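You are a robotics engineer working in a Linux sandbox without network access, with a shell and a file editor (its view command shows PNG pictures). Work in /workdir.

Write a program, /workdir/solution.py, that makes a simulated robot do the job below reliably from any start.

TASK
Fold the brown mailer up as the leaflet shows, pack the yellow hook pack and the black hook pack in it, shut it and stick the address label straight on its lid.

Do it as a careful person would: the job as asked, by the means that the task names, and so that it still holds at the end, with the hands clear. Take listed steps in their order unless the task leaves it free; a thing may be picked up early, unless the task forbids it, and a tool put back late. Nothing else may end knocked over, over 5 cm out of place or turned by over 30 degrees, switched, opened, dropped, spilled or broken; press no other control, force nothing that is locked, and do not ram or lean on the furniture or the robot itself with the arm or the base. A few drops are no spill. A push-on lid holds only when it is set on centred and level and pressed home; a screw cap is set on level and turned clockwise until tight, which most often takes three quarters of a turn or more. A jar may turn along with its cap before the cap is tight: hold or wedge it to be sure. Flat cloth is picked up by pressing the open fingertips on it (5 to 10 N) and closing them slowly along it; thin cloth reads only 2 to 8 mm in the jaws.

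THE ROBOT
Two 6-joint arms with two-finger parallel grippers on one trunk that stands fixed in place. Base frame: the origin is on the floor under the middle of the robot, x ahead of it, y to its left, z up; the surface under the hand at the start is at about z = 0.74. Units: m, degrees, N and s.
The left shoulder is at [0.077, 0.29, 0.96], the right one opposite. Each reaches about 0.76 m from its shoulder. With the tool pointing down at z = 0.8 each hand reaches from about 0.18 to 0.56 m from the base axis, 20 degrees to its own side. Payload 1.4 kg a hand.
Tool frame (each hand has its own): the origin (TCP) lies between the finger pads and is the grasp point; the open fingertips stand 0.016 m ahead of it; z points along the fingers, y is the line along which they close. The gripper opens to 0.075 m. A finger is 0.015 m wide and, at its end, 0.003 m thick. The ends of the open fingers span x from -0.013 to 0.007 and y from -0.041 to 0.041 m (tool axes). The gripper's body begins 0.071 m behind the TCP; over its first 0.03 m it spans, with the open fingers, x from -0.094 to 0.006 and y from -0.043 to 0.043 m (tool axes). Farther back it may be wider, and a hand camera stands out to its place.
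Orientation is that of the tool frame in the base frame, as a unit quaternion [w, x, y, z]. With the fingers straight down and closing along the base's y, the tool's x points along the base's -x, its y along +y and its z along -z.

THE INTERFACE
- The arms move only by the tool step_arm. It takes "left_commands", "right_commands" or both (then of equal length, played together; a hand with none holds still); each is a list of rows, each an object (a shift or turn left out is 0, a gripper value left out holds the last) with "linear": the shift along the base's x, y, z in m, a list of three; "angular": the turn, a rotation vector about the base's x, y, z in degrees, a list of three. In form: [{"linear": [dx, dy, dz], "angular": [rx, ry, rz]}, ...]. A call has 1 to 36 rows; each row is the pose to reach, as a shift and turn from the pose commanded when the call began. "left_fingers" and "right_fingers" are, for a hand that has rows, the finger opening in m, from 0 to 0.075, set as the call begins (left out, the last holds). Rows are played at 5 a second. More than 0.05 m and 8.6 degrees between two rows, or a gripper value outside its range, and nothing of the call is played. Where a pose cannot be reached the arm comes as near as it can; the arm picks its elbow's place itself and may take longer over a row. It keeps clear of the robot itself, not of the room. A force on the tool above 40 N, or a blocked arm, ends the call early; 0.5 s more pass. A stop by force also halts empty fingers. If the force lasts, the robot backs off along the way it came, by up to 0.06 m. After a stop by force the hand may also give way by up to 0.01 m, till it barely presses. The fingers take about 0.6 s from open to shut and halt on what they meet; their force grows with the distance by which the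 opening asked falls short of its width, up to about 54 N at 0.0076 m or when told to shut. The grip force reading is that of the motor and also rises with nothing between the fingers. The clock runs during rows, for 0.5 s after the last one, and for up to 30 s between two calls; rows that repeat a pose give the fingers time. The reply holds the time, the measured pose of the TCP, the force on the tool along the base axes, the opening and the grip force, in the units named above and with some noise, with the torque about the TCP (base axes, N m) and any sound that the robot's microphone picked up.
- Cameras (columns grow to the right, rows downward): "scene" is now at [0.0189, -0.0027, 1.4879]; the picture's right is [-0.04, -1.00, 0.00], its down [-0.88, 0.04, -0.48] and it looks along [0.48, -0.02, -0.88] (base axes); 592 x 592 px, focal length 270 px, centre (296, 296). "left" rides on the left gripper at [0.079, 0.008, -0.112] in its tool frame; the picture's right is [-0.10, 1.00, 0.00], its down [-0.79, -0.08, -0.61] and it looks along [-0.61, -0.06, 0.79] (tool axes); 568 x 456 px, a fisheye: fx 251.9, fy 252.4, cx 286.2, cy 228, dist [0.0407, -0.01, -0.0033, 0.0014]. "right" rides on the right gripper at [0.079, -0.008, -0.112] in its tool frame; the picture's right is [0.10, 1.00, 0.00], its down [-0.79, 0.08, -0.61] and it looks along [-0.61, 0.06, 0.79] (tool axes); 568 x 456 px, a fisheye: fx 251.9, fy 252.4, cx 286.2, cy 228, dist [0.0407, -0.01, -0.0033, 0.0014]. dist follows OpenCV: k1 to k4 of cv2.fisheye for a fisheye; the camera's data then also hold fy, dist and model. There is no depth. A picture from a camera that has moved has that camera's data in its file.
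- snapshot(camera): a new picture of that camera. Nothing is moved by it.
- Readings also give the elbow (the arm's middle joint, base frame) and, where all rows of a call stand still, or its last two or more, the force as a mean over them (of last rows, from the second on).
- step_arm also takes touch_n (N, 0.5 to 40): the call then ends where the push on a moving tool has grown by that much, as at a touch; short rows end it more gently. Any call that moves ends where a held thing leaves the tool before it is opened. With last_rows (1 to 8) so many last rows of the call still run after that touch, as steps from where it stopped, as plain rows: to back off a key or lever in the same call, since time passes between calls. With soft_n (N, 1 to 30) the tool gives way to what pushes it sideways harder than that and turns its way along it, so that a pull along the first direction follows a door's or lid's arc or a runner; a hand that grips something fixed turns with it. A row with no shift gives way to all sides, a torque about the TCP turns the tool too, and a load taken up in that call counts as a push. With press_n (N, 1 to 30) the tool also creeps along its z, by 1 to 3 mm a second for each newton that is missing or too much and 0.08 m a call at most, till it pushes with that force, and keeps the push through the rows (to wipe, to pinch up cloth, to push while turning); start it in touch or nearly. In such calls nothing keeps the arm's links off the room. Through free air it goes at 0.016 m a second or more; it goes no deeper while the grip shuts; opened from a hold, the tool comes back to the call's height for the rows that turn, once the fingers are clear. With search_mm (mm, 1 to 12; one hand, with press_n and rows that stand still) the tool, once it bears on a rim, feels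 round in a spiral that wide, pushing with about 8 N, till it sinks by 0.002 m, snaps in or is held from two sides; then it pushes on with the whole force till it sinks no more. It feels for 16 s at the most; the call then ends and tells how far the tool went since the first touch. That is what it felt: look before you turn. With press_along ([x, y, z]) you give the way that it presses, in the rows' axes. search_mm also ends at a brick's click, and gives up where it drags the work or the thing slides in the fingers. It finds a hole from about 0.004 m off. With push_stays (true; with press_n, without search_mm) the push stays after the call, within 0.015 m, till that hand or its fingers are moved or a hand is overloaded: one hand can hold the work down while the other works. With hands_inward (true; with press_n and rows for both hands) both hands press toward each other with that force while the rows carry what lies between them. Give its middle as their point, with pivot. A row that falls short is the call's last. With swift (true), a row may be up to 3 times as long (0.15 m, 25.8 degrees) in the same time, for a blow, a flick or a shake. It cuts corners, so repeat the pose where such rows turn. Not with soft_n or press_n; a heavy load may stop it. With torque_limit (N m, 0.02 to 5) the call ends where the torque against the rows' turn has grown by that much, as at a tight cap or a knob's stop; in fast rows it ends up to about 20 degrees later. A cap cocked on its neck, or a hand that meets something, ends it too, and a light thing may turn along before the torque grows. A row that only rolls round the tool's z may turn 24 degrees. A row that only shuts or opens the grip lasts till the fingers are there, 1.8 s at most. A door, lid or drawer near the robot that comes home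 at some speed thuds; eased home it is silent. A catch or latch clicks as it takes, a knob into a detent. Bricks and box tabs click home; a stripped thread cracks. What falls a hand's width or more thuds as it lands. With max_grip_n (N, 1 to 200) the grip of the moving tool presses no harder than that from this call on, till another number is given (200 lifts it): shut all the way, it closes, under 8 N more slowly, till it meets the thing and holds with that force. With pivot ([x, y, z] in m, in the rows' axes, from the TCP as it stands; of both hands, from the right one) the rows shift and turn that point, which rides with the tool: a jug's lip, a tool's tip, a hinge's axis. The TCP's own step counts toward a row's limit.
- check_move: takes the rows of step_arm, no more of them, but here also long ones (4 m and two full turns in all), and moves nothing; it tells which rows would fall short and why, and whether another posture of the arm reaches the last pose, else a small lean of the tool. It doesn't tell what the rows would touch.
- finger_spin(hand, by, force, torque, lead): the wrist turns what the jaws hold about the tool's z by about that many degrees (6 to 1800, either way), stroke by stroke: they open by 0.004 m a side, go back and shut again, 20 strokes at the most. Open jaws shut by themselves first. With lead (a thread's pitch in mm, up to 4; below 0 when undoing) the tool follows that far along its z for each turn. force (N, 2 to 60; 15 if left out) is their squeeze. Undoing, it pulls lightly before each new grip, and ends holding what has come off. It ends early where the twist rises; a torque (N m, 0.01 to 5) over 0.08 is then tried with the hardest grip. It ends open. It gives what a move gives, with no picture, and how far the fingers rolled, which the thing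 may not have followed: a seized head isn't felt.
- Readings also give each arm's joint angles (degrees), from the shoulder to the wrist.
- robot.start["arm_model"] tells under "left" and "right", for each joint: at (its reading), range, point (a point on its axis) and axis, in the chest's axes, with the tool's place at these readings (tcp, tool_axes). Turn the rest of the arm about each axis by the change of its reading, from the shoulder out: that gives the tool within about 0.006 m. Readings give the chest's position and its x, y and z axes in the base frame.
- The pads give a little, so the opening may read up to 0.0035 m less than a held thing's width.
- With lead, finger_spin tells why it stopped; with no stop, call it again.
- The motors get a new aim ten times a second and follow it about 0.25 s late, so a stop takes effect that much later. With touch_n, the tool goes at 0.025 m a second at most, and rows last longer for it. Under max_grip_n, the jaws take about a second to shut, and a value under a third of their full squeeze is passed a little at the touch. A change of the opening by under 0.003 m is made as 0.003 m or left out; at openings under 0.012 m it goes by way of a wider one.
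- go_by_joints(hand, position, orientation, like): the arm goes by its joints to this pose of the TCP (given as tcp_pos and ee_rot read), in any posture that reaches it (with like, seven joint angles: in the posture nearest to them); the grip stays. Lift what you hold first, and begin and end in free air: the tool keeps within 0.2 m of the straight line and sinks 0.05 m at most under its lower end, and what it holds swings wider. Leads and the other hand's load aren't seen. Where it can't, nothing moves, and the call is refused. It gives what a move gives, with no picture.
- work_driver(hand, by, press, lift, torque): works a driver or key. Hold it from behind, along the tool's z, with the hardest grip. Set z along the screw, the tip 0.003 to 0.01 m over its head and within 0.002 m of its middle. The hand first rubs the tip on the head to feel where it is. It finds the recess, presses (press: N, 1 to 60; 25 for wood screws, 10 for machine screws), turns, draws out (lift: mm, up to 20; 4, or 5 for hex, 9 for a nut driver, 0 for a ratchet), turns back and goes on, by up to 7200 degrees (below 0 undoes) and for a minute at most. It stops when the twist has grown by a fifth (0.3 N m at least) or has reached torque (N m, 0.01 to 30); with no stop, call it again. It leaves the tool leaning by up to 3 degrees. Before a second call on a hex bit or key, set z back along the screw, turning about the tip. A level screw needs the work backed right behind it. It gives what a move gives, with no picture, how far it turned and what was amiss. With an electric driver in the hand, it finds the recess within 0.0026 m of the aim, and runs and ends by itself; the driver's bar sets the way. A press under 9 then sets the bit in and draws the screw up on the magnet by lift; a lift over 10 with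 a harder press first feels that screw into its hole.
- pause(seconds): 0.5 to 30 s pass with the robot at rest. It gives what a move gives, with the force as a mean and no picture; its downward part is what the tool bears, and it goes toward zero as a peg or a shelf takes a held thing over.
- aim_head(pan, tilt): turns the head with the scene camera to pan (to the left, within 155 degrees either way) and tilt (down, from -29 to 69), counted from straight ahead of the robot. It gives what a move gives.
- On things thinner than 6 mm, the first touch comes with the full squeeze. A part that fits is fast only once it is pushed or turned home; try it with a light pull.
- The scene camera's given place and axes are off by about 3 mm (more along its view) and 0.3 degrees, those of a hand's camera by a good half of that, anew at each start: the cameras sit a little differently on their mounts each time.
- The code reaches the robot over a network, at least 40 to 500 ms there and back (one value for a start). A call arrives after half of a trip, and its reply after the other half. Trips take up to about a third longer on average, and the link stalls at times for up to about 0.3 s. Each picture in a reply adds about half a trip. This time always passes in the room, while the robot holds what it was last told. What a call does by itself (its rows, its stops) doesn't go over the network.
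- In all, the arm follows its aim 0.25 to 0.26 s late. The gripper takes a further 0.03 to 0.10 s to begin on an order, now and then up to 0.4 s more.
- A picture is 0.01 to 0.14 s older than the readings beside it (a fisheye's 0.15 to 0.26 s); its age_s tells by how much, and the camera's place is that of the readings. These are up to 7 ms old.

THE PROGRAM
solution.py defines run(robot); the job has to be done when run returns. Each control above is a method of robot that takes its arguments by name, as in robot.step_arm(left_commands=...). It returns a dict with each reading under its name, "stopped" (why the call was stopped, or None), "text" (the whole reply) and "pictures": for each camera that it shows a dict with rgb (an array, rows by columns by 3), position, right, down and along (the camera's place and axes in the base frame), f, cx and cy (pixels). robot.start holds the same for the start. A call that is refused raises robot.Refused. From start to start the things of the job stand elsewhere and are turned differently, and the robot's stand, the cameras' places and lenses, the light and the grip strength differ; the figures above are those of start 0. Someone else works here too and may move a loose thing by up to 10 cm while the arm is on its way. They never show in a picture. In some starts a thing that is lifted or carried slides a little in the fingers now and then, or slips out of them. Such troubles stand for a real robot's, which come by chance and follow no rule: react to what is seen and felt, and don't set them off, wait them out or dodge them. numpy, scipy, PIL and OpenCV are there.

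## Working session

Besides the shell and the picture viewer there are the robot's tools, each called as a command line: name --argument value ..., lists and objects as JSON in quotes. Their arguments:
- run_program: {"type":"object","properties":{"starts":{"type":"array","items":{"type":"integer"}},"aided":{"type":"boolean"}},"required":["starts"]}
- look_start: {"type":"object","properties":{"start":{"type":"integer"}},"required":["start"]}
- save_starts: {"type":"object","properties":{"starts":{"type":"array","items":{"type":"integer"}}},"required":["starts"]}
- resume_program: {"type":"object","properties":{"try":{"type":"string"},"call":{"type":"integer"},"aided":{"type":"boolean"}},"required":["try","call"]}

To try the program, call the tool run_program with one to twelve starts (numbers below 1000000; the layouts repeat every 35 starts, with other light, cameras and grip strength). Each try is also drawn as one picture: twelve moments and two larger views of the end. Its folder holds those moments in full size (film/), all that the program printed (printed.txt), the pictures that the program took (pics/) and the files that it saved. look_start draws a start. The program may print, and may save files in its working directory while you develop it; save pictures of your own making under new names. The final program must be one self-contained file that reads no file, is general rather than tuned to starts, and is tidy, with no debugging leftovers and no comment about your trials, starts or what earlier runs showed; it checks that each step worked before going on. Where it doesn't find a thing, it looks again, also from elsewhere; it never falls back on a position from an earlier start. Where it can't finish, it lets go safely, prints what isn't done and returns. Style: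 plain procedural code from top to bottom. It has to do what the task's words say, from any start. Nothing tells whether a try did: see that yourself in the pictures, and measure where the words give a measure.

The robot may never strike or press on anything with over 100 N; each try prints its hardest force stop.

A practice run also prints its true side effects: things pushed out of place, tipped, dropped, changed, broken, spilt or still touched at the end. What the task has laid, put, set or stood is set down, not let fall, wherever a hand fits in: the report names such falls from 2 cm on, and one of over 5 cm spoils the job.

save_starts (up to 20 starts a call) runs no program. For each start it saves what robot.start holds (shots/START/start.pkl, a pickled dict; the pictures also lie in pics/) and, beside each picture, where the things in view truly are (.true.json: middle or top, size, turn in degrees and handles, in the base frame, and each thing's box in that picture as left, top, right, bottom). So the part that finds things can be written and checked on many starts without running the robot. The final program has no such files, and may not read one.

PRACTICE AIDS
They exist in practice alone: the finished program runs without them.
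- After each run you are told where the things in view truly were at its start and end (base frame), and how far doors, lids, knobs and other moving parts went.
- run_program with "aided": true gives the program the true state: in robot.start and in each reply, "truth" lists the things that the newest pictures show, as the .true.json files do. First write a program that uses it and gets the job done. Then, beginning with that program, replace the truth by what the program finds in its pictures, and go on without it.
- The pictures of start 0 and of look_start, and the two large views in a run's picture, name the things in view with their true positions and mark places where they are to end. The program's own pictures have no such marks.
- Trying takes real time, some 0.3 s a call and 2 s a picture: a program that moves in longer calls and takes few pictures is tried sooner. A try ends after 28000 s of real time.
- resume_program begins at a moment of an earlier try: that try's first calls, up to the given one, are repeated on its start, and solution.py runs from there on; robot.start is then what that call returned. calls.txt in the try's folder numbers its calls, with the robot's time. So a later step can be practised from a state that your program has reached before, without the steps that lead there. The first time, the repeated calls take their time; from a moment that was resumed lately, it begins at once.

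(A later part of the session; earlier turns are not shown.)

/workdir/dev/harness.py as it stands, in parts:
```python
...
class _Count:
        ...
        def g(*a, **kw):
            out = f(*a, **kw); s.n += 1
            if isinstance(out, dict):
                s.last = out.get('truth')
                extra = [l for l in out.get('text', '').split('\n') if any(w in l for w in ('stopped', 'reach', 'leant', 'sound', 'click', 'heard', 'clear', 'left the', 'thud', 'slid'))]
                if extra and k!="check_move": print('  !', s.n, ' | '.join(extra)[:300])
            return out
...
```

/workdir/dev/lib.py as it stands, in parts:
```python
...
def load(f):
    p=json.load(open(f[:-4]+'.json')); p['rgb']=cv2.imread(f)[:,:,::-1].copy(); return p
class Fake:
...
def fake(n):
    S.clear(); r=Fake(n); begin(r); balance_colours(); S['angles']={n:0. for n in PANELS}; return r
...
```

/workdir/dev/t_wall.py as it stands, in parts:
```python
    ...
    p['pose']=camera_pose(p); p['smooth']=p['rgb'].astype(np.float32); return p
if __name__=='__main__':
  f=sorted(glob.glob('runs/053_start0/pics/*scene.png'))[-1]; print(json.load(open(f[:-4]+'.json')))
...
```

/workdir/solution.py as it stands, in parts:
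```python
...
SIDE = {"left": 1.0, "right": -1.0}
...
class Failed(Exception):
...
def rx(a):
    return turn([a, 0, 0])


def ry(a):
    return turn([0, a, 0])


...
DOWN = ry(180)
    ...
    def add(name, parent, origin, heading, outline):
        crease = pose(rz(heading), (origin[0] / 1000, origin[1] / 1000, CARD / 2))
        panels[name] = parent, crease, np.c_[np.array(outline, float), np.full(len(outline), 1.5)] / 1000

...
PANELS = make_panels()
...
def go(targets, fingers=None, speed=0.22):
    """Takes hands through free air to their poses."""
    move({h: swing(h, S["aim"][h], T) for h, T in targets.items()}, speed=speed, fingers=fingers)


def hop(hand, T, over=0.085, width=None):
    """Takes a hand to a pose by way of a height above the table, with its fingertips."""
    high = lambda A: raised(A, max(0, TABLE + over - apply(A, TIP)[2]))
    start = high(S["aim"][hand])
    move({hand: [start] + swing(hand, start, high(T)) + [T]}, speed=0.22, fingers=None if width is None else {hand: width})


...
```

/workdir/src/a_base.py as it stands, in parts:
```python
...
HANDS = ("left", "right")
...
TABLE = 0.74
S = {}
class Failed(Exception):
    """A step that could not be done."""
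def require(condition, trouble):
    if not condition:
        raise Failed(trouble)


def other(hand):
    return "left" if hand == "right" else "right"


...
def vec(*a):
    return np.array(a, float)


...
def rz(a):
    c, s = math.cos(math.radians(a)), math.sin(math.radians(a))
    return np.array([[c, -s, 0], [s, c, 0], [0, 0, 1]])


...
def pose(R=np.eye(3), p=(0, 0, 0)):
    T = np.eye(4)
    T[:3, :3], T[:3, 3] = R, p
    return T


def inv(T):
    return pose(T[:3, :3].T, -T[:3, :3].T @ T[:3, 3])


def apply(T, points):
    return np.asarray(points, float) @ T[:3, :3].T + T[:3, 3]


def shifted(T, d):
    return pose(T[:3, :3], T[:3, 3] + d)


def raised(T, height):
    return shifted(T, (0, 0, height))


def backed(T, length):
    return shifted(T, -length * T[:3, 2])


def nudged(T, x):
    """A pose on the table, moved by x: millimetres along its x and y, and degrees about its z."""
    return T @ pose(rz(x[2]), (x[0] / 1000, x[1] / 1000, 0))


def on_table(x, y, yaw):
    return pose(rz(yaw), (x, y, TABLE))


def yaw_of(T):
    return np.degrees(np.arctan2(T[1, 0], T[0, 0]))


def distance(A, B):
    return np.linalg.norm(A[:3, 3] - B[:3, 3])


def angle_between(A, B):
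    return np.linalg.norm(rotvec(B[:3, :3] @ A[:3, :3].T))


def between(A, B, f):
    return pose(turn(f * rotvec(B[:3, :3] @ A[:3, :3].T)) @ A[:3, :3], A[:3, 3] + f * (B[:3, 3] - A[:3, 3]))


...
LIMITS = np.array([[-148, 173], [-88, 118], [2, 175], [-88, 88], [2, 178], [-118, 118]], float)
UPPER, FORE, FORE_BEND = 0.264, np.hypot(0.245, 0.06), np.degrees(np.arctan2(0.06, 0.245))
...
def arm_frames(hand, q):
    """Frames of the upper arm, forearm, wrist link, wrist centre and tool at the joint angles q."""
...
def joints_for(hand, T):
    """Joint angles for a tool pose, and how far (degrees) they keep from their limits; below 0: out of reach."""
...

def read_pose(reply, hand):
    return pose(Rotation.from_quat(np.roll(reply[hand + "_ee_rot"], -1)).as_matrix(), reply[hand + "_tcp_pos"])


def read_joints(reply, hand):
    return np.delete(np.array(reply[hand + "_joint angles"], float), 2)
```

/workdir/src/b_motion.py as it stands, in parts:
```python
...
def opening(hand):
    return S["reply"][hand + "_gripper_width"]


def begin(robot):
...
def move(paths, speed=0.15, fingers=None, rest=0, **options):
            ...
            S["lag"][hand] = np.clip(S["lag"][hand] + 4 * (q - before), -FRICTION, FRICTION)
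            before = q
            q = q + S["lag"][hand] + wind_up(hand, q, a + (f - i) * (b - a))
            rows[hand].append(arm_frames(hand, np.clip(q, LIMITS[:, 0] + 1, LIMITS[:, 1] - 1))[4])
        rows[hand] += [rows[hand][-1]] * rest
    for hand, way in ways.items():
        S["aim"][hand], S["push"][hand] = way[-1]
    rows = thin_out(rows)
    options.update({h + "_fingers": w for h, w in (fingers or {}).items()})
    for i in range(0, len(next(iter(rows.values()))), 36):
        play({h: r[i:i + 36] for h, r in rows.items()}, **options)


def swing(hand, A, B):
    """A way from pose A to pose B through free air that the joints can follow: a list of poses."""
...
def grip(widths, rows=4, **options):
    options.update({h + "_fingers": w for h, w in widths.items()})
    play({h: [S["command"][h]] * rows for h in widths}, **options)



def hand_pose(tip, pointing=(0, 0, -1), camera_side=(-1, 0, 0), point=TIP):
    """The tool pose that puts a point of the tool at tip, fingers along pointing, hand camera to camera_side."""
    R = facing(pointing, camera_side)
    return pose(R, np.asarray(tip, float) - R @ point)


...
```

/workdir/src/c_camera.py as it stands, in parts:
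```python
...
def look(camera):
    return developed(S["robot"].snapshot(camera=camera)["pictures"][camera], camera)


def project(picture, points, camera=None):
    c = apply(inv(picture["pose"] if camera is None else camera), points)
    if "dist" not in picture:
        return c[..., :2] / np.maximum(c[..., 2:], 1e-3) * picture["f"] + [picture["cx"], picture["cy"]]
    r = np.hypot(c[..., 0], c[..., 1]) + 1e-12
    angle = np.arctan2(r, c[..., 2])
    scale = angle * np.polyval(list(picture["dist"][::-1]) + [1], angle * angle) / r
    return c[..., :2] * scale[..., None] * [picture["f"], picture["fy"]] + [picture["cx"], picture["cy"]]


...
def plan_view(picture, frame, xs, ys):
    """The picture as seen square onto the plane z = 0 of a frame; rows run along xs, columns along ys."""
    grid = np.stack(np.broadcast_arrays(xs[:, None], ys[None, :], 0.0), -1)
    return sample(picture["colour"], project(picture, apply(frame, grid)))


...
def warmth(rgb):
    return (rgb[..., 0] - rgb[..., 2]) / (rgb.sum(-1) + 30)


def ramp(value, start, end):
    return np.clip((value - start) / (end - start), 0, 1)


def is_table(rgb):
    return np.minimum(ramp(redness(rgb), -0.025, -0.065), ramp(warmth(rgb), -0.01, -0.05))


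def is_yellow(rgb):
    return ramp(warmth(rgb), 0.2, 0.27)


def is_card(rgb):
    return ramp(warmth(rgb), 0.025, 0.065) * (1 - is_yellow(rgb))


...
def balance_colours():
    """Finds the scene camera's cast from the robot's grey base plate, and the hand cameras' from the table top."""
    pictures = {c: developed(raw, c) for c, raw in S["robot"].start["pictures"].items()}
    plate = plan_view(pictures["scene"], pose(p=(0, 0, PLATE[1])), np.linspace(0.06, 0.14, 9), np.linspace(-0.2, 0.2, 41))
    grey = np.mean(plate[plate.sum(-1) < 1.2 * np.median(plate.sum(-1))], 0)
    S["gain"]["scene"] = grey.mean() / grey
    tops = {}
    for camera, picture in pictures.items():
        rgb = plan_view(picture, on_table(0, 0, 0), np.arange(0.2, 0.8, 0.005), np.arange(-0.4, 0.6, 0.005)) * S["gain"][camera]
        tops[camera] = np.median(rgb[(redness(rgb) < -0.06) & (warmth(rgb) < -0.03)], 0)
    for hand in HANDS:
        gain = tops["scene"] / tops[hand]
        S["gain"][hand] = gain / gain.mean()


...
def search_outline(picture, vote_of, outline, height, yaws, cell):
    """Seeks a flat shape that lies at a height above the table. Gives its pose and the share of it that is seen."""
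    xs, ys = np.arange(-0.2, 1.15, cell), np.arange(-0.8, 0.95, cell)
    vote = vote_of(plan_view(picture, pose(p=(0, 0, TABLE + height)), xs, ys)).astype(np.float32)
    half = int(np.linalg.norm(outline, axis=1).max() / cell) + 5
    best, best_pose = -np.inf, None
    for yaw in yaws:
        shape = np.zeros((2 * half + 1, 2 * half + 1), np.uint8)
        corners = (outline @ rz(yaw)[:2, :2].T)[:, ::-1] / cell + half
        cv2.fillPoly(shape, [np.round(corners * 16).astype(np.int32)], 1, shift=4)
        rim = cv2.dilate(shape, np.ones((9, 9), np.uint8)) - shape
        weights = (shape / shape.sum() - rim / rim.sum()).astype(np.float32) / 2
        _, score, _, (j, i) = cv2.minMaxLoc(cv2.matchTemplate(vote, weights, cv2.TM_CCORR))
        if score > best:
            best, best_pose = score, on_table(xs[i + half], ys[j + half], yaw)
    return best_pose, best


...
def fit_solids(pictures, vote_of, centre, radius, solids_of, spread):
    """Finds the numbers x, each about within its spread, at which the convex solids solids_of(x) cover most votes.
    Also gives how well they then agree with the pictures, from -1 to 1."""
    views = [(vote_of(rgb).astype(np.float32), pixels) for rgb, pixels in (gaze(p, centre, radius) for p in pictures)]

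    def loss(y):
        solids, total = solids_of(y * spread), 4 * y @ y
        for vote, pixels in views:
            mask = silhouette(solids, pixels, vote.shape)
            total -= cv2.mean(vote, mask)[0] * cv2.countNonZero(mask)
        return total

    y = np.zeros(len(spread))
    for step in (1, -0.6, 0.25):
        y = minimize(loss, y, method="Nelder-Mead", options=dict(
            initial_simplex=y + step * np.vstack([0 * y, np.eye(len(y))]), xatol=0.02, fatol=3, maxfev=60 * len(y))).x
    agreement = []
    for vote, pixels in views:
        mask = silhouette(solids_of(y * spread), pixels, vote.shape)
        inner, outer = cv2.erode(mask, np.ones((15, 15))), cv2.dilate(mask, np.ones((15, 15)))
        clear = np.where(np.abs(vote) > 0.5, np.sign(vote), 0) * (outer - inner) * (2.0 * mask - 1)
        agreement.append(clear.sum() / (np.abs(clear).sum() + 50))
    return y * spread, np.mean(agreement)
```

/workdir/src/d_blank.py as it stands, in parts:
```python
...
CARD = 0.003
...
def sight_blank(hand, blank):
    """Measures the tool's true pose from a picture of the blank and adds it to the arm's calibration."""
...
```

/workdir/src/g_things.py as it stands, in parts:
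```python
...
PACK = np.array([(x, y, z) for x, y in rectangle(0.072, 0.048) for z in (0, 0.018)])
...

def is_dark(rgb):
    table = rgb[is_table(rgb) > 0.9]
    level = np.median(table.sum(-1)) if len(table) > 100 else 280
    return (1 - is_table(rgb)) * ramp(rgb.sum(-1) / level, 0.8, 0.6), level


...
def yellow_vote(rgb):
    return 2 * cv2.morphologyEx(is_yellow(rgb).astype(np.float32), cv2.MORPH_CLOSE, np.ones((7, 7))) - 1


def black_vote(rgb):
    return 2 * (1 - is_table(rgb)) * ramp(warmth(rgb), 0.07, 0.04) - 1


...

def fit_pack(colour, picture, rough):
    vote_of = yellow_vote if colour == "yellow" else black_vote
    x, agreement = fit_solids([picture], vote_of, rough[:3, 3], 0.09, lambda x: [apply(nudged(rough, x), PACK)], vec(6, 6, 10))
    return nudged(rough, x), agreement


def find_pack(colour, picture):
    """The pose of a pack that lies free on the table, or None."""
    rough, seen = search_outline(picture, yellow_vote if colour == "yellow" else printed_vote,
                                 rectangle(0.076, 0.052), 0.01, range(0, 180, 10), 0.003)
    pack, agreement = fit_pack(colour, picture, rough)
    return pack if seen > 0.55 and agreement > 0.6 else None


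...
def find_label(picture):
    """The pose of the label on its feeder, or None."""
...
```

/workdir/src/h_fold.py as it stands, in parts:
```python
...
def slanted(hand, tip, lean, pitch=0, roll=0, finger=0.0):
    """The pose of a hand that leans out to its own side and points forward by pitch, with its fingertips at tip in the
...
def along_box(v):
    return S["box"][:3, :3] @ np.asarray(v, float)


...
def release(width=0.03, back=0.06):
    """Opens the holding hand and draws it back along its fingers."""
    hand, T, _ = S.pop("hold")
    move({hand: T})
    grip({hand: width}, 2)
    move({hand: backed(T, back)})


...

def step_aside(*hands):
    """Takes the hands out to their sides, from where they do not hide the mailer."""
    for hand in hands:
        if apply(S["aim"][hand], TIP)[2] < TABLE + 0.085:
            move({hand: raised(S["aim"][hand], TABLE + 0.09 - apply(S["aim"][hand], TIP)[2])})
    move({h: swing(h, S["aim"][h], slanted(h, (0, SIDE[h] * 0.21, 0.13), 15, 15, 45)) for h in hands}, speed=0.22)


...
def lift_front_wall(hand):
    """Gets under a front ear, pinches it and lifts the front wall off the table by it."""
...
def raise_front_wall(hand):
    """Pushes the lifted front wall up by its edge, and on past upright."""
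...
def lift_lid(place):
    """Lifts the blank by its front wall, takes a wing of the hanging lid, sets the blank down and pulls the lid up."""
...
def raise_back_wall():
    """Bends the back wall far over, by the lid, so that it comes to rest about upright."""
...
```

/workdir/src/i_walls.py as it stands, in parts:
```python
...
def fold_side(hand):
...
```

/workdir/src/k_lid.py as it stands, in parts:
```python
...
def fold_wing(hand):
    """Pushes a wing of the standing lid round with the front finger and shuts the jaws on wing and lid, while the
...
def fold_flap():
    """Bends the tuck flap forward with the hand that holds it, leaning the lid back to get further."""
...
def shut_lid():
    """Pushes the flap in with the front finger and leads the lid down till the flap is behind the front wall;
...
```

View /workdir/dev/m.png

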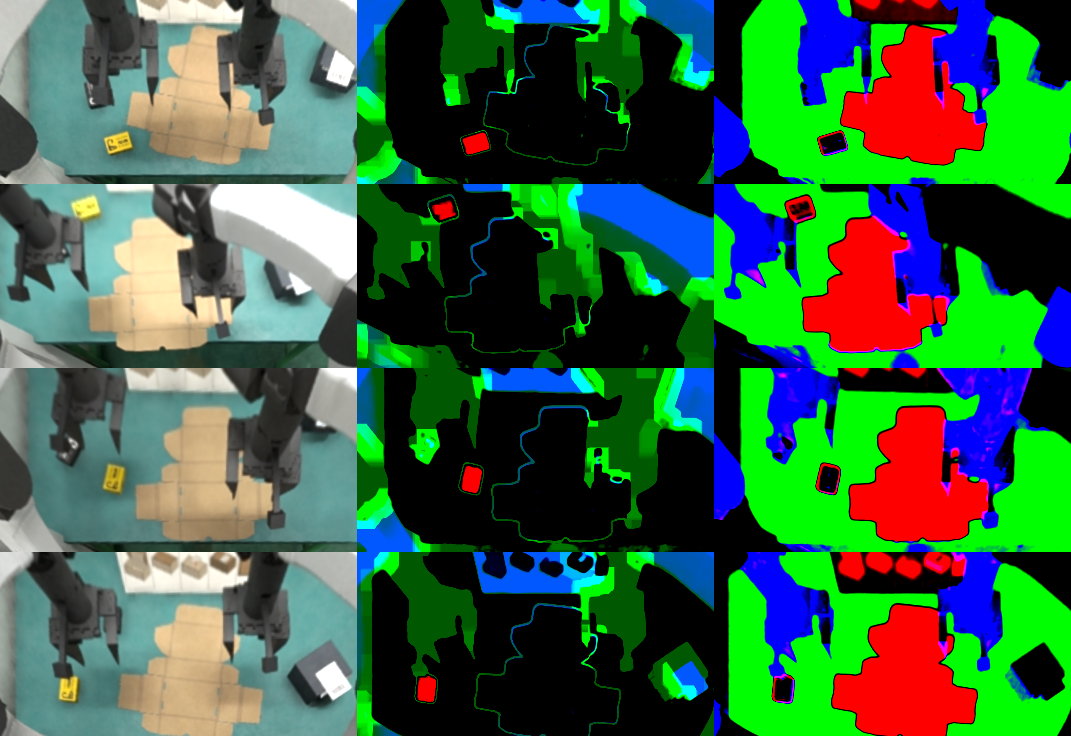

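```bash
cd /workdir; python3 - <<'E'
s=open('src/a_base.py').read()
s=s.replace('''def read_pose(reply''','''def arm_balls(hand, q):
    """Centres and radii of balls that enclose an arm and its hand."""
    shoulder, elbow, link, wrist, tool = arm_frames(hand, q)
    upper = [apply(shoulder, (0, 0, z)) for z in (0, 0.07, 0.13, 0.2, UPPER)]
    fore = [apply(elbow, (x, 0, 0.06)) for x in (0.06, 0.11, 0.16, 0.2, 0.245)]
    gripper = apply(tool, [(-0.044, 0, -0.125), (-0.044, 0, -0.08), (-0.04, 0, -0.04), (0, 0, -0.01), (0.08, 0, -0.112), (0.035, 0, -0.12)])
    return np.vstack(upper + fore + [link[:3, 3], wrist[:3, 3], gripper]), np.r_[[0.06] * 5, [0.05] * 6, 0.04, 0.04, 0.07, 0.06, 0.05, 0.03, 0.03]


def read_pose(reply''')
open('src/a_base.py','w').write(s)
s=open('src/c_camera.py').read()
s=s.replace('''    return ramp(warmth(rgb), 0.2, 0.27)''','''    return ramp((np.minimum(rgb[..., 0], rgb[..., 1]) - rgb[..., 2]) / (rgb.sum(-1) + 30), 0.135, 0.175)''')
s=s.replace('''def project(picture''','''def without_arms(picture, reply):
    """The scene picture with the robot's arms blacked out."""
    colour = picture["colour"].copy()
    for hand in HANDS:
        for centre, radius in zip(*arm_balls(hand, read_joints(reply, hand))):
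            depth = apply(inv(picture["pose"]), centre)[2]
            if depth > 0.1:
                cv2.circle(colour, [int(c) for c in project(picture, centre)], int(1.15 * radius * picture["f"] / depth), 0, -1)
    return dict(picture, colour=colour)


def is_seen(rgb):
    return cv2.erode((rgb.sum(-1) > 1).astype(np.float32), np.ones((5, 5)))


def project(picture''',1)
s=s.replace('''    """Seeks a flat shape that lies at a height above the table. Gives its pose and the share of it that is seen."""
    xs, ys = np.arange(-0.2, 1.15, cell), np.arange(-0.8, 0.95, cell)
    vote = vote_of(plan_view(picture, pose(p=(0, 0, TABLE + height)), xs, ys)).astype(np.float32)
''','''    """Seeks a flat shape that lies at a height above the table. Gives its pose and how well it fits, up to 1."""
    xs, ys = [np.arange(-size - 0.02, size + 0.02, cell) for size in S["table size"]]
    rgb = plan_view(picture, raised(S["table"], height), xs, ys)
''')
s=s.replace('''    best, best_pose = -np.inf, None
''','''    vote = np.pad(vote_of(rgb) * is_seen(rgb), half).astype(np.float32)
    best, best_pose = -np.inf, None
''')
s=s.replace("score, on_table(xs[i + half], ys[j + half], yaw)",'score, S["table"] @ pose(rz(yaw), (xs[i], ys[j], 0))')
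s=s.replace('''    views = [(vote_of(rgb).astype(np.float32), pixels) for''','''    views = [((vote_of(rgb) * is_seen(rgb)).astype(np.float32), pixels) for''')
s=s.replace('''    for hand in HANDS:
        gain = tops''','''    S["table colour"] = tops["scene"]
    for hand in HANDS:
        gain = tops''')
open('src/c_camera.py','w').write(s)
s=open('src/g_things.py').read()
s=s.replace('''def is_dark(rgb):''','''def find_table(pictures):
    """Finds the table top's middle and turn, with x leading away from the robot, and half its depth and width."""
    cell, top = 0.01, S["table colour"]
    xs, ys = np.arange(-0.3, 1.5, cell), np.arange(-0.9, 1.3, cell)
    views = [plan_view(picture, on_table(0, 0, 0), xs, ys) for picture in pictures]
    like = lambda rgb: (np.abs(rgb / (rgb.sum(-1, keepdims=True) + 1) - top / top.sum()).max(-1) < 0.022) & (rgb.sum(-1) > 0.6 * top.sum())
    mask = np.any([like(rgb) | (is_card(rgb) > 0.9) & (rgb.sum(-1) > top.sum()) for rgb in views], 0).astype(np.uint8)
    _, parts, stats, _ = cv2.connectedComponentsWithStats(cv2.morphologyEx(mask, cv2.MORPH_OPEN, np.ones((4, 4))))
    require(len(stats) > 1, "the table is not in sight")
    (i, j), size, yaw = cv2.minAreaRect(np.argwhere(parts == 1 + stats[1:, 4].argmax()))
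    x, y, yaw = xs[0] + i * cell, ys[0] + j * cell, yaw + 90 * (size[0] > size[1])
    S["table"] = on_table(x, y, yaw + 180 * (rz(yaw)[:2, 0] @ (x, y) < 0))
    S["table size"] = (np.sort(size) + 1) * cell / 2


def is_dark(rgb):''')
a=s.index('def fit_pack'); b=s.index('def find_pack')
s=s[:a]+'''def fit_pack(picture, rough):
    """A pack's pose near a rough one, and how well it agrees with the picture."""
    vote_of = lambda rgb: np.maximum(black_vote(rgb), yellow_vote(rgb))
    solids_of = lambda x: [apply(nudged(rough, x), PACK + np.sign(PACK) * (1, 1, 0) * x[3] / 1000)]
    x, agreement = fit_solids([picture], vote_of, rough[:3, 3], 0.09, solids_of, vec(6, 6, 10, 1))
    return nudged(rough, x), agreement


'''+s[b:]
s=s.replace("fit_pack(colour, picture, rough)","fit_pack(picture, rough)")
s=s.replace('''    return 2 * cv2.morphologyEx(is_yellow(rgb).astype(np.float32), cv2.MORPH_CLOSE, np.ones((7, 7))) - 1''','''    return 2 * cv2.morphologyEx(is_yellow(rgb).astype(np.float32), cv2.MORPH_CLOSE, np.ones((7, 7))) - 1''')
s=s.replace('''    return 2 * (1 - is_table(rgb)) * ramp(warmth(rgb), 0.07, 0.04) - 1''','''    black = (1 - is_table(rgb)) * ramp(warmth(rgb), 0.07, 0.04)
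    return 2 * cv2.morphologyEx(black.astype(np.float32), cv2.MORPH_OPEN, np.ones((4, 4))) - 1''')
s=s.replace("vote_of = lambda rgb: np.maximum(black_vote(rgb), yellow_vote(rgb))","vote_of = lambda rgb: 1 - 2 * is_table(rgb)")
s=s.replace('''    x, agreement = fit_solids([picture], vote_of, rough[:3, 3], 0.09, solids_of''','''    x, agreement = fit_solids([picture], vote_of, rough[:3, 3], 0.09, solids_of''')
open('src/g_things.py','w').write(s)
E
cat > dev/t_things.py <<'E'
exec(open('/workdir/dev/lib.py').read())
cam={'yellow':sys.argv[1],'black':sys.argv[1],'L':sys.argv[2]}
for n in range(35):
    r=fake(n); p=without_arms(look('scene'),r.start); t=time.time(); find_table([p])
    P=lambda k:p if cam[k]=='scene' else look(cam[k])
    tr=[]
    for c in ('scene','left','right'): tr+=json.load(open(f'shots/{n}/pics/000_{c}.true.json'))['things']
    out=f"{n} T {S['table'][:2,3]*100} {yaw_of(S['table']):.0f} {S['table size']*100}"
    for col in ('yellow','black'):
        T=find_pack(col,P(col))
        if T is None: out+=f' {col[0]}:-'; continue
        k=min((t for t in tr if t['name']=='hook pack'),key=lambda t:np.hypot(*(t['centre'][:2]-T[:2,3])))
        out+=' %s:%.0f,%.0f,%.0f'%(col[0],*(T[:2,3]-k['centre'][:2])*1000,(yaw_of(T)-k['yaw']+90)%180-90)
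    T=find_label(P('L')); k=[t for t in tr if t['name']=='address label'][0]
    out+=' L:-' if T is None else ' L:%.0f,%.0f,%.0f'%(*(T[:2,3]-k['centre'][:2])*1000,(yaw_of(T)-k['yaw']-90+180)%360-180)
    print(out,end=' | ' if n%2==0 else '\n')
E
python3 dev/t_things.py scene scene
```

```text
0 T [ 44.6 -13.5] -13 [20.4 29.9] y:- b:- L:- | 1 T [56.   2.5] 90 [17.  23.5] y:- b:- L:-
2 T [57. 28.] 90 [26.5 32.5] y:4,4,-1 b:- L:- | 3 T [61.8 28.6] -62 [15.8 40.5] y:2,5,1 b:- L:-
4 T [44.7 26.6] 93 [17.7 21.2] y:- b:- L:- | 5 T [56.2 24.5] -65 [13.7 38.9] y:- b:- L:-
6 T [57.2 36.1] 95 [26.4 33.6] y:4,3,-2 b:- L:- | 7 T [45.  1.] -0 [24.5 53.5] y:3,8,-1 b:- L:-
8 T [61.   4.5] -0 [32.5 55. ] y:- b:- L:-5,5,1 | 9 T [55.5  6.5] 90 [14. 23.] y:- b:- L:-
10 T [ 39.3 -12.9] -29 [20.7 37.2] y:- b:- L:- | 11 T [60.8 25.5] 87 [25.7 32.4] y:- b:- L:-
12 T [57.5 28.2] 87 [30.3 33.9] y:- b:- L:- | 13 T [61. -3.] 1 [34.2 47.1] y:- b:- L:3,4,-0
14 T [45.5 28. ] -0 [24.  35.5] y:- b:- L:- | 15 T [38. 33.] -0 [17.5 23.5] y:- b:- L:-
16 T [42.5 18. ] -0 [22.  50.5] y:- b:- L:- | 17 T [61.8 39.8] 98 [25.7 36.4] y:- b:8,2,-0 L:-
18 T [47.  21.5] -0 [22.5 34. ] y:6,8,1 b:- L:- | 19 T [64.1 21. ] 107 [18.4 32.9] y:- b:- L:-
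20 T [61.6 28.4] 92 [27. 33.] y:- b:- L:- | 21 T [36. 36.] 124 [12.6 20.5] y:- b:- L:-
22 T [46.5 33. ] -0 [24.  31.5] y:- b:- L:- | 23 T [57.5 22.7] -65 [17.  39.2] y:- b:0,3,-0 L:-
24 T [64.5 20.7] -72 [13.6 34. ] y:- b:- L:- | 25 T [46.   6.5] -0 [24.5 53. ] y:- b:- L:2,2,0
26 T [43. 23.] 106 [11.5 25.5] y:- b:7,-2,-0 L:- | 27 T [ 36.5 -17.5] -90 [16. 16.] y:- b:- L:-
28 T [45.5  6.5] 90 [18. 24.] y:- b:- L:- | 29 T [41.5 12. ] -0 [22.  47.5] y:- b:- L:-
30 T [56.  22.5] -0 [22.5 33. ] y:- b:- L:- | 31 T [41.3  7.1] -3 [22.7 52.4] y:-2,-2,0 b:-2,-0,0 L:-
32 T [46.6 32.8] 109 [28.7 35.6] y:- b:- L:- | 33 T [42. 11.] -0 [22.5 47.5] y:- b:- L:1,2,180
34 T [51.  20.5] 90 [21.  22.5] y:-2,-1,1 b:- L:- | 
```

```bash
cd /workdir; cat > src/j_packs.py <<'E'


# ---------------------------------------------------------------- packing

PACK_GRASP = hand_pose((0.003, 0, 0.0065), ry(-41) @ (0, 0, -1), ry(-41) @ (-1, 0, 0))
PLACES = {"yellow": -0.032, "black": 0.032}


def seek(what, find, hand):
    """Looks for a thing with the scene camera and a hand's camera, from one lookout after the other."""
    for x, y, z in ((0.29, 0.32, 0.99), (0.42, 0.26, 0.98), (0.25, 0.2, 1.0)):
        go(hand, pose(DOWN, (x, SIDE[hand] * y, z)))
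        for camera in ("scene", hand):
            found = find(without_arms(look(camera), S["reply"]) if camera == "scene" else look(camera))
            if found is not None:
                return found
    raise Failed(f"the {what} was not found")


def pack_grasp(hand, pack):
    """Of the two ways to take a pack by its long sides, the one that is easier to reach."""
    return max((pack @ pose(rz(a)) @ PACK_GRASP for a in (0, 180)), key=lambda T: min(ease(hand, T), ease(hand, raised(T, 0.09))))


def put_in_pack(colour):
    """Takes a pack by its long sides and sets it down in the mailer."""
    hand, v = "left", PLACES[colour]
    pack = seek(colour + " pack", lambda picture: find_pack(colour, picture), hand)
    track("lid")
    take = pack_grasp(hand, pack)
    go(hand, raised(take, 0.09), 0.075)
    seen, agreement = fit_pack(look(hand), pack)
    require(agreement > 0.6 and distance(seen, pack) < 0.02, f"the {colour} pack is no longer where it was")
    take = seen @ inv(pack) @ take
    move({hand: [raised(take, 0.04), take]}, speed=0.08)
    grip({hand: 0}, 7, max_grip_n=10)
    require(0.042 < opening(hand) < 0.053, f"the {colour} pack was not caught")
    S["carried"] = take
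    put = S["box"] @ pose(rx(9 * np.sign(v)), (0.002, v, CARD + 0.0035)) @ PACK_GRASP
    hop(hand, raised(put, 0.085), 0.1)
    settle(hand)
    require(opening(hand) > 0.04, f"the {colour} pack slipped out of the fingers")
    move({hand: [put, (put, (0, 0, -1.5))]}, speed=0.08, rest=1)
    move({hand: put}, fingers={hand: 0.055}, rest=3, max_grip_n=200)
    del S["carried"]
    move({hand: raised(put, 0.09)}, speed=0.12)
E
cat > src/l_label.py <<'E'


# ---------------------------------------------------------------- the label

LABEL_PLACE = pose(p=(0, -0.02, 0.063))


def on_label(hand, label, tilt, yaw, depth=0.013):
    """The pose of jaws that hold the label's free end by its faces, pointing down by tilt."""
    R = ry(tilt) @ rz(yaw)
    return label @ hand_pose((depth - 0.0425, 0, 0), R @ (1, 0, 0), R @ (0, SIDE[hand], 0))


def laid(hand, slope, yaw):
    """The pose of the jaws when the label's far end lies in its place and the label rises from there at this slope."""
    free, a = 0.072, np.radians(slope)
    return on_label(hand, S["box"] @ shifted(LABEL_PLACE, (free * (1 - np.cos(a)), 0, free * np.sin(a))), 25 + 0.6 * max(0, 24 - slope), yaw)


def stick_label():
    """Peels the label off its feeder, lays it on the lid far end first, and dabs it down with the other hand."""
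    hand, helper = "right", "left"
    label = seek("label", find_label, hand)
    track()
    tilt, yaw = max(((t, y) for t in (25, 35, 45) for y in range(-30, 31, 5)), key=lambda way: min(
        10, ease(hand, on_label(hand, label, *way)), ease(hand, raised(backed(on_label(hand, label, *way), 0.04), 0.06)),
        ease(hand, laid(hand, 8, way[1])), ease(hand, laid(hand, 31, way[1]))) - 0.05 * (way[0] + abs(way[1])))
    go(hand, raised(backed(on_label(hand, label, tilt, yaw), 0.03), 0.06), 0.024)
    seen, agreement = fit_label(look(hand), label, 2)
    require(agreement > 0.6 and distance(seen, label) < 0.02, "the label is no longer where it was")
    take = on_label(hand, seen, tilt, yaw)
    move({hand: [backed(take, 0.035), take]}, speed=0.06)
    settle(hand)
    grip({hand: 0})
    move({hand: [shifted(take, seen[:3, :3] @ d) for d in ((-0.005, 0, 0.01), (-0.01, 0, 0.025), (-0.02, 0, 0.05), (-0.03, 0, 0.085))]}, speed=0.04)
    over = raised(laid(hand, 31, yaw), 0.015)
    hop(hand, over, 0.16)
    settle(hand)
    usual = shifted(S["box"] @ LABEL_PLACE, along_box((0.0425, 0, 0.015))) @ pose(ry(31)) @ pose(p=(-0.0425, 0, 0))
    moved = lambda x: nudged(S["box"], x) @ inv(S["box"])
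    x, agreement = fit_solids([look("scene")], white_vote, usual[:3, 3], 0.09, lambda x: [apply(moved(x) @ usual, LABEL)], vec(4, 4, 3))
    require(agreement > 0.5, "the label is not in the fingers")
    lay = lambda slope: inv(moved(x)) @ laid(hand, slope, yaw)
    move({hand: raised(lay(31), 0.012)}, speed=0.03)
    settle(hand)
    move({hand: [lay(slope) for slope in (31, 24, 16, 8)]}, speed=0.03)
    dab = lambda u: slanted(helper, (u, LABEL_PLACE[1, 3], 0.065), 22, 0, 90)
    press = lambda u: move({helper: [raised(dab(u), 0.008), dab(u), (dab(u), (0, 0, -5))]}, speed=0.06, rest=2)
    lift = lambda u: move({helper: [dab(u), raised(dab(u), 0.008)]}, speed=0.06)
    hop(helper, raised(dab(0.032), 0.015), 0.13, 0)
    press(0.032)
    lift(0.032)
    press(0.016)
    opened = raised(lay(8), 0.003)
    move({hand: opened}, fingers={hand: 0.012}, rest=2)
    move({hand: shifted(opened, along_box((-0.025, 0, 0.008)))}, speed=0.03)
    move({hand: shifted(opened, along_box((-0.025, SIDE[hand] * 0.14, 0.06)))})
    lift(0.016)
    for u in (0, -0.012, -0.024, -0.036):
        press(u)
        lift(u)
    step_aside(*HANDS)
E
cat > src/e_setup.py <<'E'


# ---------------------------------------------------------------- getting ready

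def ease(hand, T):
    """How far a pose keeps from the joints' limits and the arm from the base plate and the table's left end, where a
    wall may stand; in degrees, or centimetres. Below 0 the pose is not to be had."""
    q, margin = joints_for(hand, T)
    centres, radii = arm_balls(hand, q)
    plate = np.maximum(centres[10:, 0] - PLATE[0], centres[10:, 2] - PLATE[1]) - 0.8 * radii[10:]
    x, y, _ = apply(inv(S["table"]), centres).T
    wall = np.maximum(S["table size"][1] - 0.1 - y, np.minimum(x + S["table size"][0] - 0.06, S["table size"][1] - y)) - radii
    return min(margin, 500 * plate.min() + 3, 500 * wall[5:].min() + 3)


def calibrate_arm(hand, count=8):
    """Sights the flat blank with a hand's camera from several postures."""
    s, blank = SIDE[hand], S["box"]
    centre = blank[:3, 3]
    toward = np.degrees(np.arctan2(centre[1] - 0.3 * s, centre[0] - 0.06))
    for dx, dy, height, yaw, pitch, lean in ((0, 0.04, 0.13, 0, 0, 0), (-0.08, 0.1, 0.08, -30, -25, 0),
                                             (-0.04, -0.05, 0.07, 70, 0, -25), (0.08, 0, 0.07, 90, -10, 20),
                                             (0.1, 0.06, 0.08, 0, -30, 20), (0.06, 0.1, 0.07, -80, -10, -20),
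                                             (-0.06, 0.06, 0.06, -60, 10, 20), (0, 0.06, 0.1, 20, 10, -15))[:count]:
        R = rz(toward) @ ry(pitch) @ rx(s * lean) @ rz(s * yaw) @ DOWN
        T = pose(R, centre + vec(dx, s * dy, height))
        if ease(hand, T) > 3:
            move({hand: swing(hand, S["aim"][hand], T)}, speed=0.2, rest=1)
            sight_blank(hand, blank)


def drag(hand, goal):
    """Presses the open fingertips on the blank and slides it toward the goal pose, turning it by 70 degrees at most."""
    spot = pose(p=(0.03, 0, CARD))
    share = min(1, 70 / (angle_between(S["box"], goal) + 1))
    track_of = [between(S["box"] @ spot, goal @ spot, f) for f in np.linspace(0, share, 7)]
    way = max(([T @ hand_pose((0, 0, 0), camera_side=rz(a)[:, 0]) for T in track_of] for a in range(0, 360, 15)),
              key=lambda way: min(ease(hand, T) for T in way[::3]) - 0.01 * angle_between(way[0], S["aim"][hand]))
    shift, down = way[-1][:3, 3] - way[0][:3, 3], vec(0, 0, -6)
    pull = 2.5 * shift / (np.linalg.norm(shift) + 0.004)
    hop(hand, raised(way[0], 0.025), 0.1, 0.075)
    move({hand: [way[0], (way[0], down)] + [(T, down + pull) for T in way[1:]] + [(way[-1], down), way[-1], raised(way[-1], 0.06)]}, speed=0.08)
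    S["box"] = track_of[-1] @ inv(spot)
E
cat > dev/rec.py <<'E'
# dry chain on an ideal robot: records all aimed poses in the box frame -> dev/poses.pkl
exec(open('/workdir/dev/lib.py').read())
import traceback
REC=[]
def play(commands,**o):
    for h,p in commands.items(): S['command'][h]=p[-1]
    for h in HANDS:
        if h+'_fingers' in o: W[h]=o[h+'_fingers']
_move=move
def move(paths,speed=0,fingers=None,rest=0,**o):
    st=[f for f in traceback.extract_stack()][1:-1]; names=[f.name for f in st]
    W.update(fingers or {})
    for h,path in paths.items():
        steps=[s if isinstance(s,tuple) else (s,np.zeros(3)) for s in (path if isinstance(path,list) else [path])]
        free=names[-1] in('go','hop','step_aside','park')
        for T,f in (steps[-1:] if free else steps):
            if names[-1]!='park' and 'seek' not in names: REC.append(('>'.join(names),h,inv(S['box'])@T,S['box'][:3,:3].T@np.array(f,float),W[h],dict(S['angles'])))
        S['aim'][h],S['push'][h]=steps[-1][0],np.array(steps[-1][1],float)
W={h:0.075 for h in HANDS}
def tool(h): return S['aim'][h]
def settle(*a,**k): pass
def require(c,t): pass
def track(*a,**k): return 1
def look(c): return None
def fit_pack(p,r): return r,1
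def fit_label(p,r,h): return r,1
def fit_solids(p,v,c,r,s,sp): return 0*sp,1
def seek(what,f,h): return pose(rz(-5),(0.5,-0.3,0.815)) if what=='label' else on_table(0.5,0.3,0)
def chain(ear='right'):
    S['angles']={n:0. for n in PANELS}; S['box']=on_table(0.4,0,0); S['table']=on_table(0.55,0,0); S['table size']=vec(.33,.55); REC.clear()
    lift_front_wall(ear); raise_front_wall(ear); lift_lid(S['box']); raise_back_wall()
    for h in HANDS: fold_side(h)
    for c in PLACES:
        n=len(REC); put_in_pack(c); REC[n:]=[r for r in REC[n:] if r[2][1,3]<0.15]
    fold_wing('left'); release(0.04); fold_wing('right'); fold_flap(); shut_lid()
    n=len(REC); stick_label(); REC[n:]=[r for r in REC[n:] if r[2][1,3]>-0.19]
    out=[];seen=set()
    for r in REC:
        k=(r[1],tuple(np.round(r[2][:3].ravel(),3)))
        if k not in seen: seen.add(k); out.append(r)
    return out
_b=begin; S.clear(); begin(Fake(0))
if __name__=='__main__':
    R=chain(); print(len(R)); pickle.dump({'right':R,'left':chain('left')},open('/workdir/dev/poses.pkl','wb'))
E
python3 dev/rec.py; cat > dev/t_map.py <<'E'
exec(open('/workdir/dev/lib.py').read())
R=pickle.load(open('dev/poses.pkl','rb'))['right']
import collections
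def worst(B,sel):
    return min((joints_for(r[1],B@r[2])[1],r[0].split('>')[1]+'.'+r[0].split('>')[-2][:9]+r[1][0],i) for i,r in enumerate(R) if sel(r[0]))
for name,sel in (('early',lambda n:'front_wall>' in n and 'side' not in n.split('>')[1] and 'step_aside' not in n),('rest',lambda n:'lift_front' not in n and 'raise_front' not in n and 'step_aside' not in n)):
  print(name)
  for y in (-0.08,0,0.08,0.16,0.22):
    row=''
    for x in (0.32,0.35,0.38,0.41,0.44,0.47):
        m,yaw=max((worst(on_table(x,y,a),sel),a) for a in range(-20,50,5)); row+='%3.0f@%3d %-22s'%(m[0],yaw,m[1][:18]+str(m[2]))
    print('%5.2f'%y,row)
E
python3 dev/t_map.py
```

```text
290
early
-0.08  12@-10 lift_front_wall.li17   15@-10 raise_front_wall.r43   20@-15 lift_front_wall.li18   24@-10 raise_front_wall.r33   14@ -5 lift_front_wall.li22   -3@  0 lift_front_wall.li22  
 0.00  22@  0 lift_front_wall.li18   26@  0 raise_front_wall.r43   31@ -5 lift_front_wall.li18   33@-10 lift_front_wall.li18   25@ -5 lift_front_wall.li22   16@ -5 raise_front_wall.r45  
 0.08  33@  5 lift_front_wall.li18   35@  5 lift_front_wall.li22   35@  0 lift_front_wall.li22   34@ -5 lift_front_wall.li22   31@ -5 raise_front_wall.r45   22@ -5 raise_front_wall.r45  
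 0.16  35@-10 lift_front_wall.li18   33@  5 lift_front_wall.li22   33@  5 lift_front_wall.li22   33@  0 lift_front_wall.li22   28@  0 lift_front_wall.li22   13@ -5 raise_front_wall.r45  
 0.22  34@  0 lift_front_wall.li22   33@  0 lift_front_wall.li22   33@  5 lift_front_wall.li22   26@  0 raise_front_wall.r45   15@  0 lift_front_wall.li22   -5@ -5 lift_front_wall.fl10  
rest
-0.08  -9@ 15 fold_side.roll_sid121  -5@ 10 lift_lid.chainr50      -2@  5 lift_lid.chainr50      -6@  5 fold_wing.fold_win225 -22@  5 fold_wing.fold_win225 -45@  5 fold_wing.fold_win225 
 0.00  -1@  0 lift_lid.chainr50       2@  0 lift_lid.chainr50       6@  5 lift_lid.chainr50     -16@  5 shut_lid.chainr254    -36@  5 shut_lid.chainr254    -57@  5 shut_lid.chainr254    
 0.08  -5@ 10 fold_side.fold_fro100 -11@  5 fold_side.right_ba116 -28@  5 shut_lid.chainr254    -47@  5 shut_lid.chainr254    -67@  5 shut_lid.chainr254    -88@  5 shut_lid.chainr254    
 0.16 -34@  5 shut_lid.chainr254    -47@  0 raise_back_wall.ra68  -59@  0 shut_lid.chainr254    -78@  0 raise_back_wall.ra68  -104@  0 raise_back_wall.ra68  -129@  5 shut_lid.chainr254    
 0.22 -56@ -5 fold_side.right_ba116 -69@ -5 shut_lid.chainr254    -91@ -5 raise_back_wall.ra68  -114@  0 shut_lid.chainr254    -134@  0 shut_lid.chainr254    -155@  0 shut_lid.chainr254    
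```

```bash
cd /workdir; cat > dev/t_map2.py <<'E'
exec(open('/workdir/dev/lib.py').read())
R=pickle.load(open('dev/poses.pkl','rb'))['right']
def why(h,T):
    q,m=joints_for(h,T); d=np.r_[q-LIMITS[:,0],LIMITS[:,1]-q]; i=d.argmin()
    return ('far' if d[i]>m+1e-6 else 'q%d%s'%(i%6+1,'-+'[i//6]))
for a in sys.argv[1:]:
    B=on_table(*[float(v) for v in a.split(',')]); g={}
    for i,r in enumerate(R):
        m=joints_for(r[1],B@r[2])[1]; k='.'.join(r[0].split('>')[1:-1][-2:])+':'+r[1][0]
        if m<g.get(k,(6,))[0]: g[k]=(m,i,why(r[1],B@r[2]))
    print(a,' | '.join('%s %.0f #%d %s'%(k,*v) for k,v in g.items()))
E
sed -i "s/st=\[f for f in traceback.extract_stack()\]\[1:-1\]/st=[f for f in traceback.extract_stack()][1:]/; s/names\[-1\]/names[-2]/g" dev/rec.py; python3 dev/rec.py; python3 dev/t_map2.py 0.38,0,4 0.41,0,4 0.38,0.08,5 0.35,0.08,5 0.41,0.08,5 0.36,0.17,15 0.36,0.17,30; grep -n "def joints_for" -A18 src/a_base.py | head -0
```

```text
290
0.38,0,4 
0.41,0,4 pinch.hop:r 5 #204 q4+ | shut_lid:r -14 #254 far
0.38,0.08,5 raise_back_wall.go:l -22 #68 q4+ | raise_back_wall.work:l 4 #79 q4+ | right_back_wall.go:l -18 #116 q4+ | right_back_wall.work:l -1 #120 q4+ | shut_lid.hop:r -14 #249 far | shut_lid:r -28 #254 far
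0.35,0.08,5 raise_back_wall.go:l -11 #68 q4+ | raise_back_wall.work:l 4 #79 q6- | right_back_wall.go:l -11 #116 q4+ | right_back_wall.work:l 3 #120 q4+ | shut_lid:r -1 #254 far
0.41,0.08,5 raise_back_wall.go:l -30 #68 far | raise_back_wall.work:l 0 #79 q4+ | right_back_wall.go:l -33 #116 q4+ | right_back_wall.work:l -5 #120 q4+ | pinch.hop:r -24 #204 far | fold_wing.pinch:r -15 #205 far | shut_lid.hop:r -32 #249 far | shut_lid:r -47 #254 far
0.36,0.17,15 lift_lid.work:l 1 #64 q4+ | raise_back_wall.go:l -20 #68 q4+ | raise_back_wall.work:l -8 #79 q6- | right_back_wall.go:l -18 #116 q4+ | right_back_wall.work:l -7 #120 q4+ | fold_side.press_side:r -6 #197 far | pinch.hop:r -52 #204 far | fold_wing.pinch:r -44 #205 far | fold_wing.hop:l 6 #206 q6- | shut_lid.hop:r -62 #249 far | shut_lid:r -79 #254 far
0.36,0.17,30 lift_front_wall.work:r -55 #22 far | lift_front_wall.step_aside:r -15 #27 far | raise_back_wall.work:l -7 #75 q3+ | bend.work:l -8 #101 q3+ | fold_back_ear.work:l 6 #98 q3+ | fold_front_ear.hop:l -10 #100 q3+ | fold_side.roll_side:l -3 #124 q3+ | roll_side.work:l 3 #125 q3+ | fold_back_ear.hop:r -64 #146 far | fold_back_ear.work:r -54 #147 far | bend.work:r -37 #148 far | press_side.hop:r -18 #195 far | fold_side.press_side:r -24 #197 far | pinch.hop:r -90 #204 far | fold_wing.pinch:r -76 #205 far | fold_wing.hop:r -82 #225 far | fold_wing.work:r -72 #226 far | shut_lid.hop:r -93 #249 far | shut_lid:r -104 #254 far
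```

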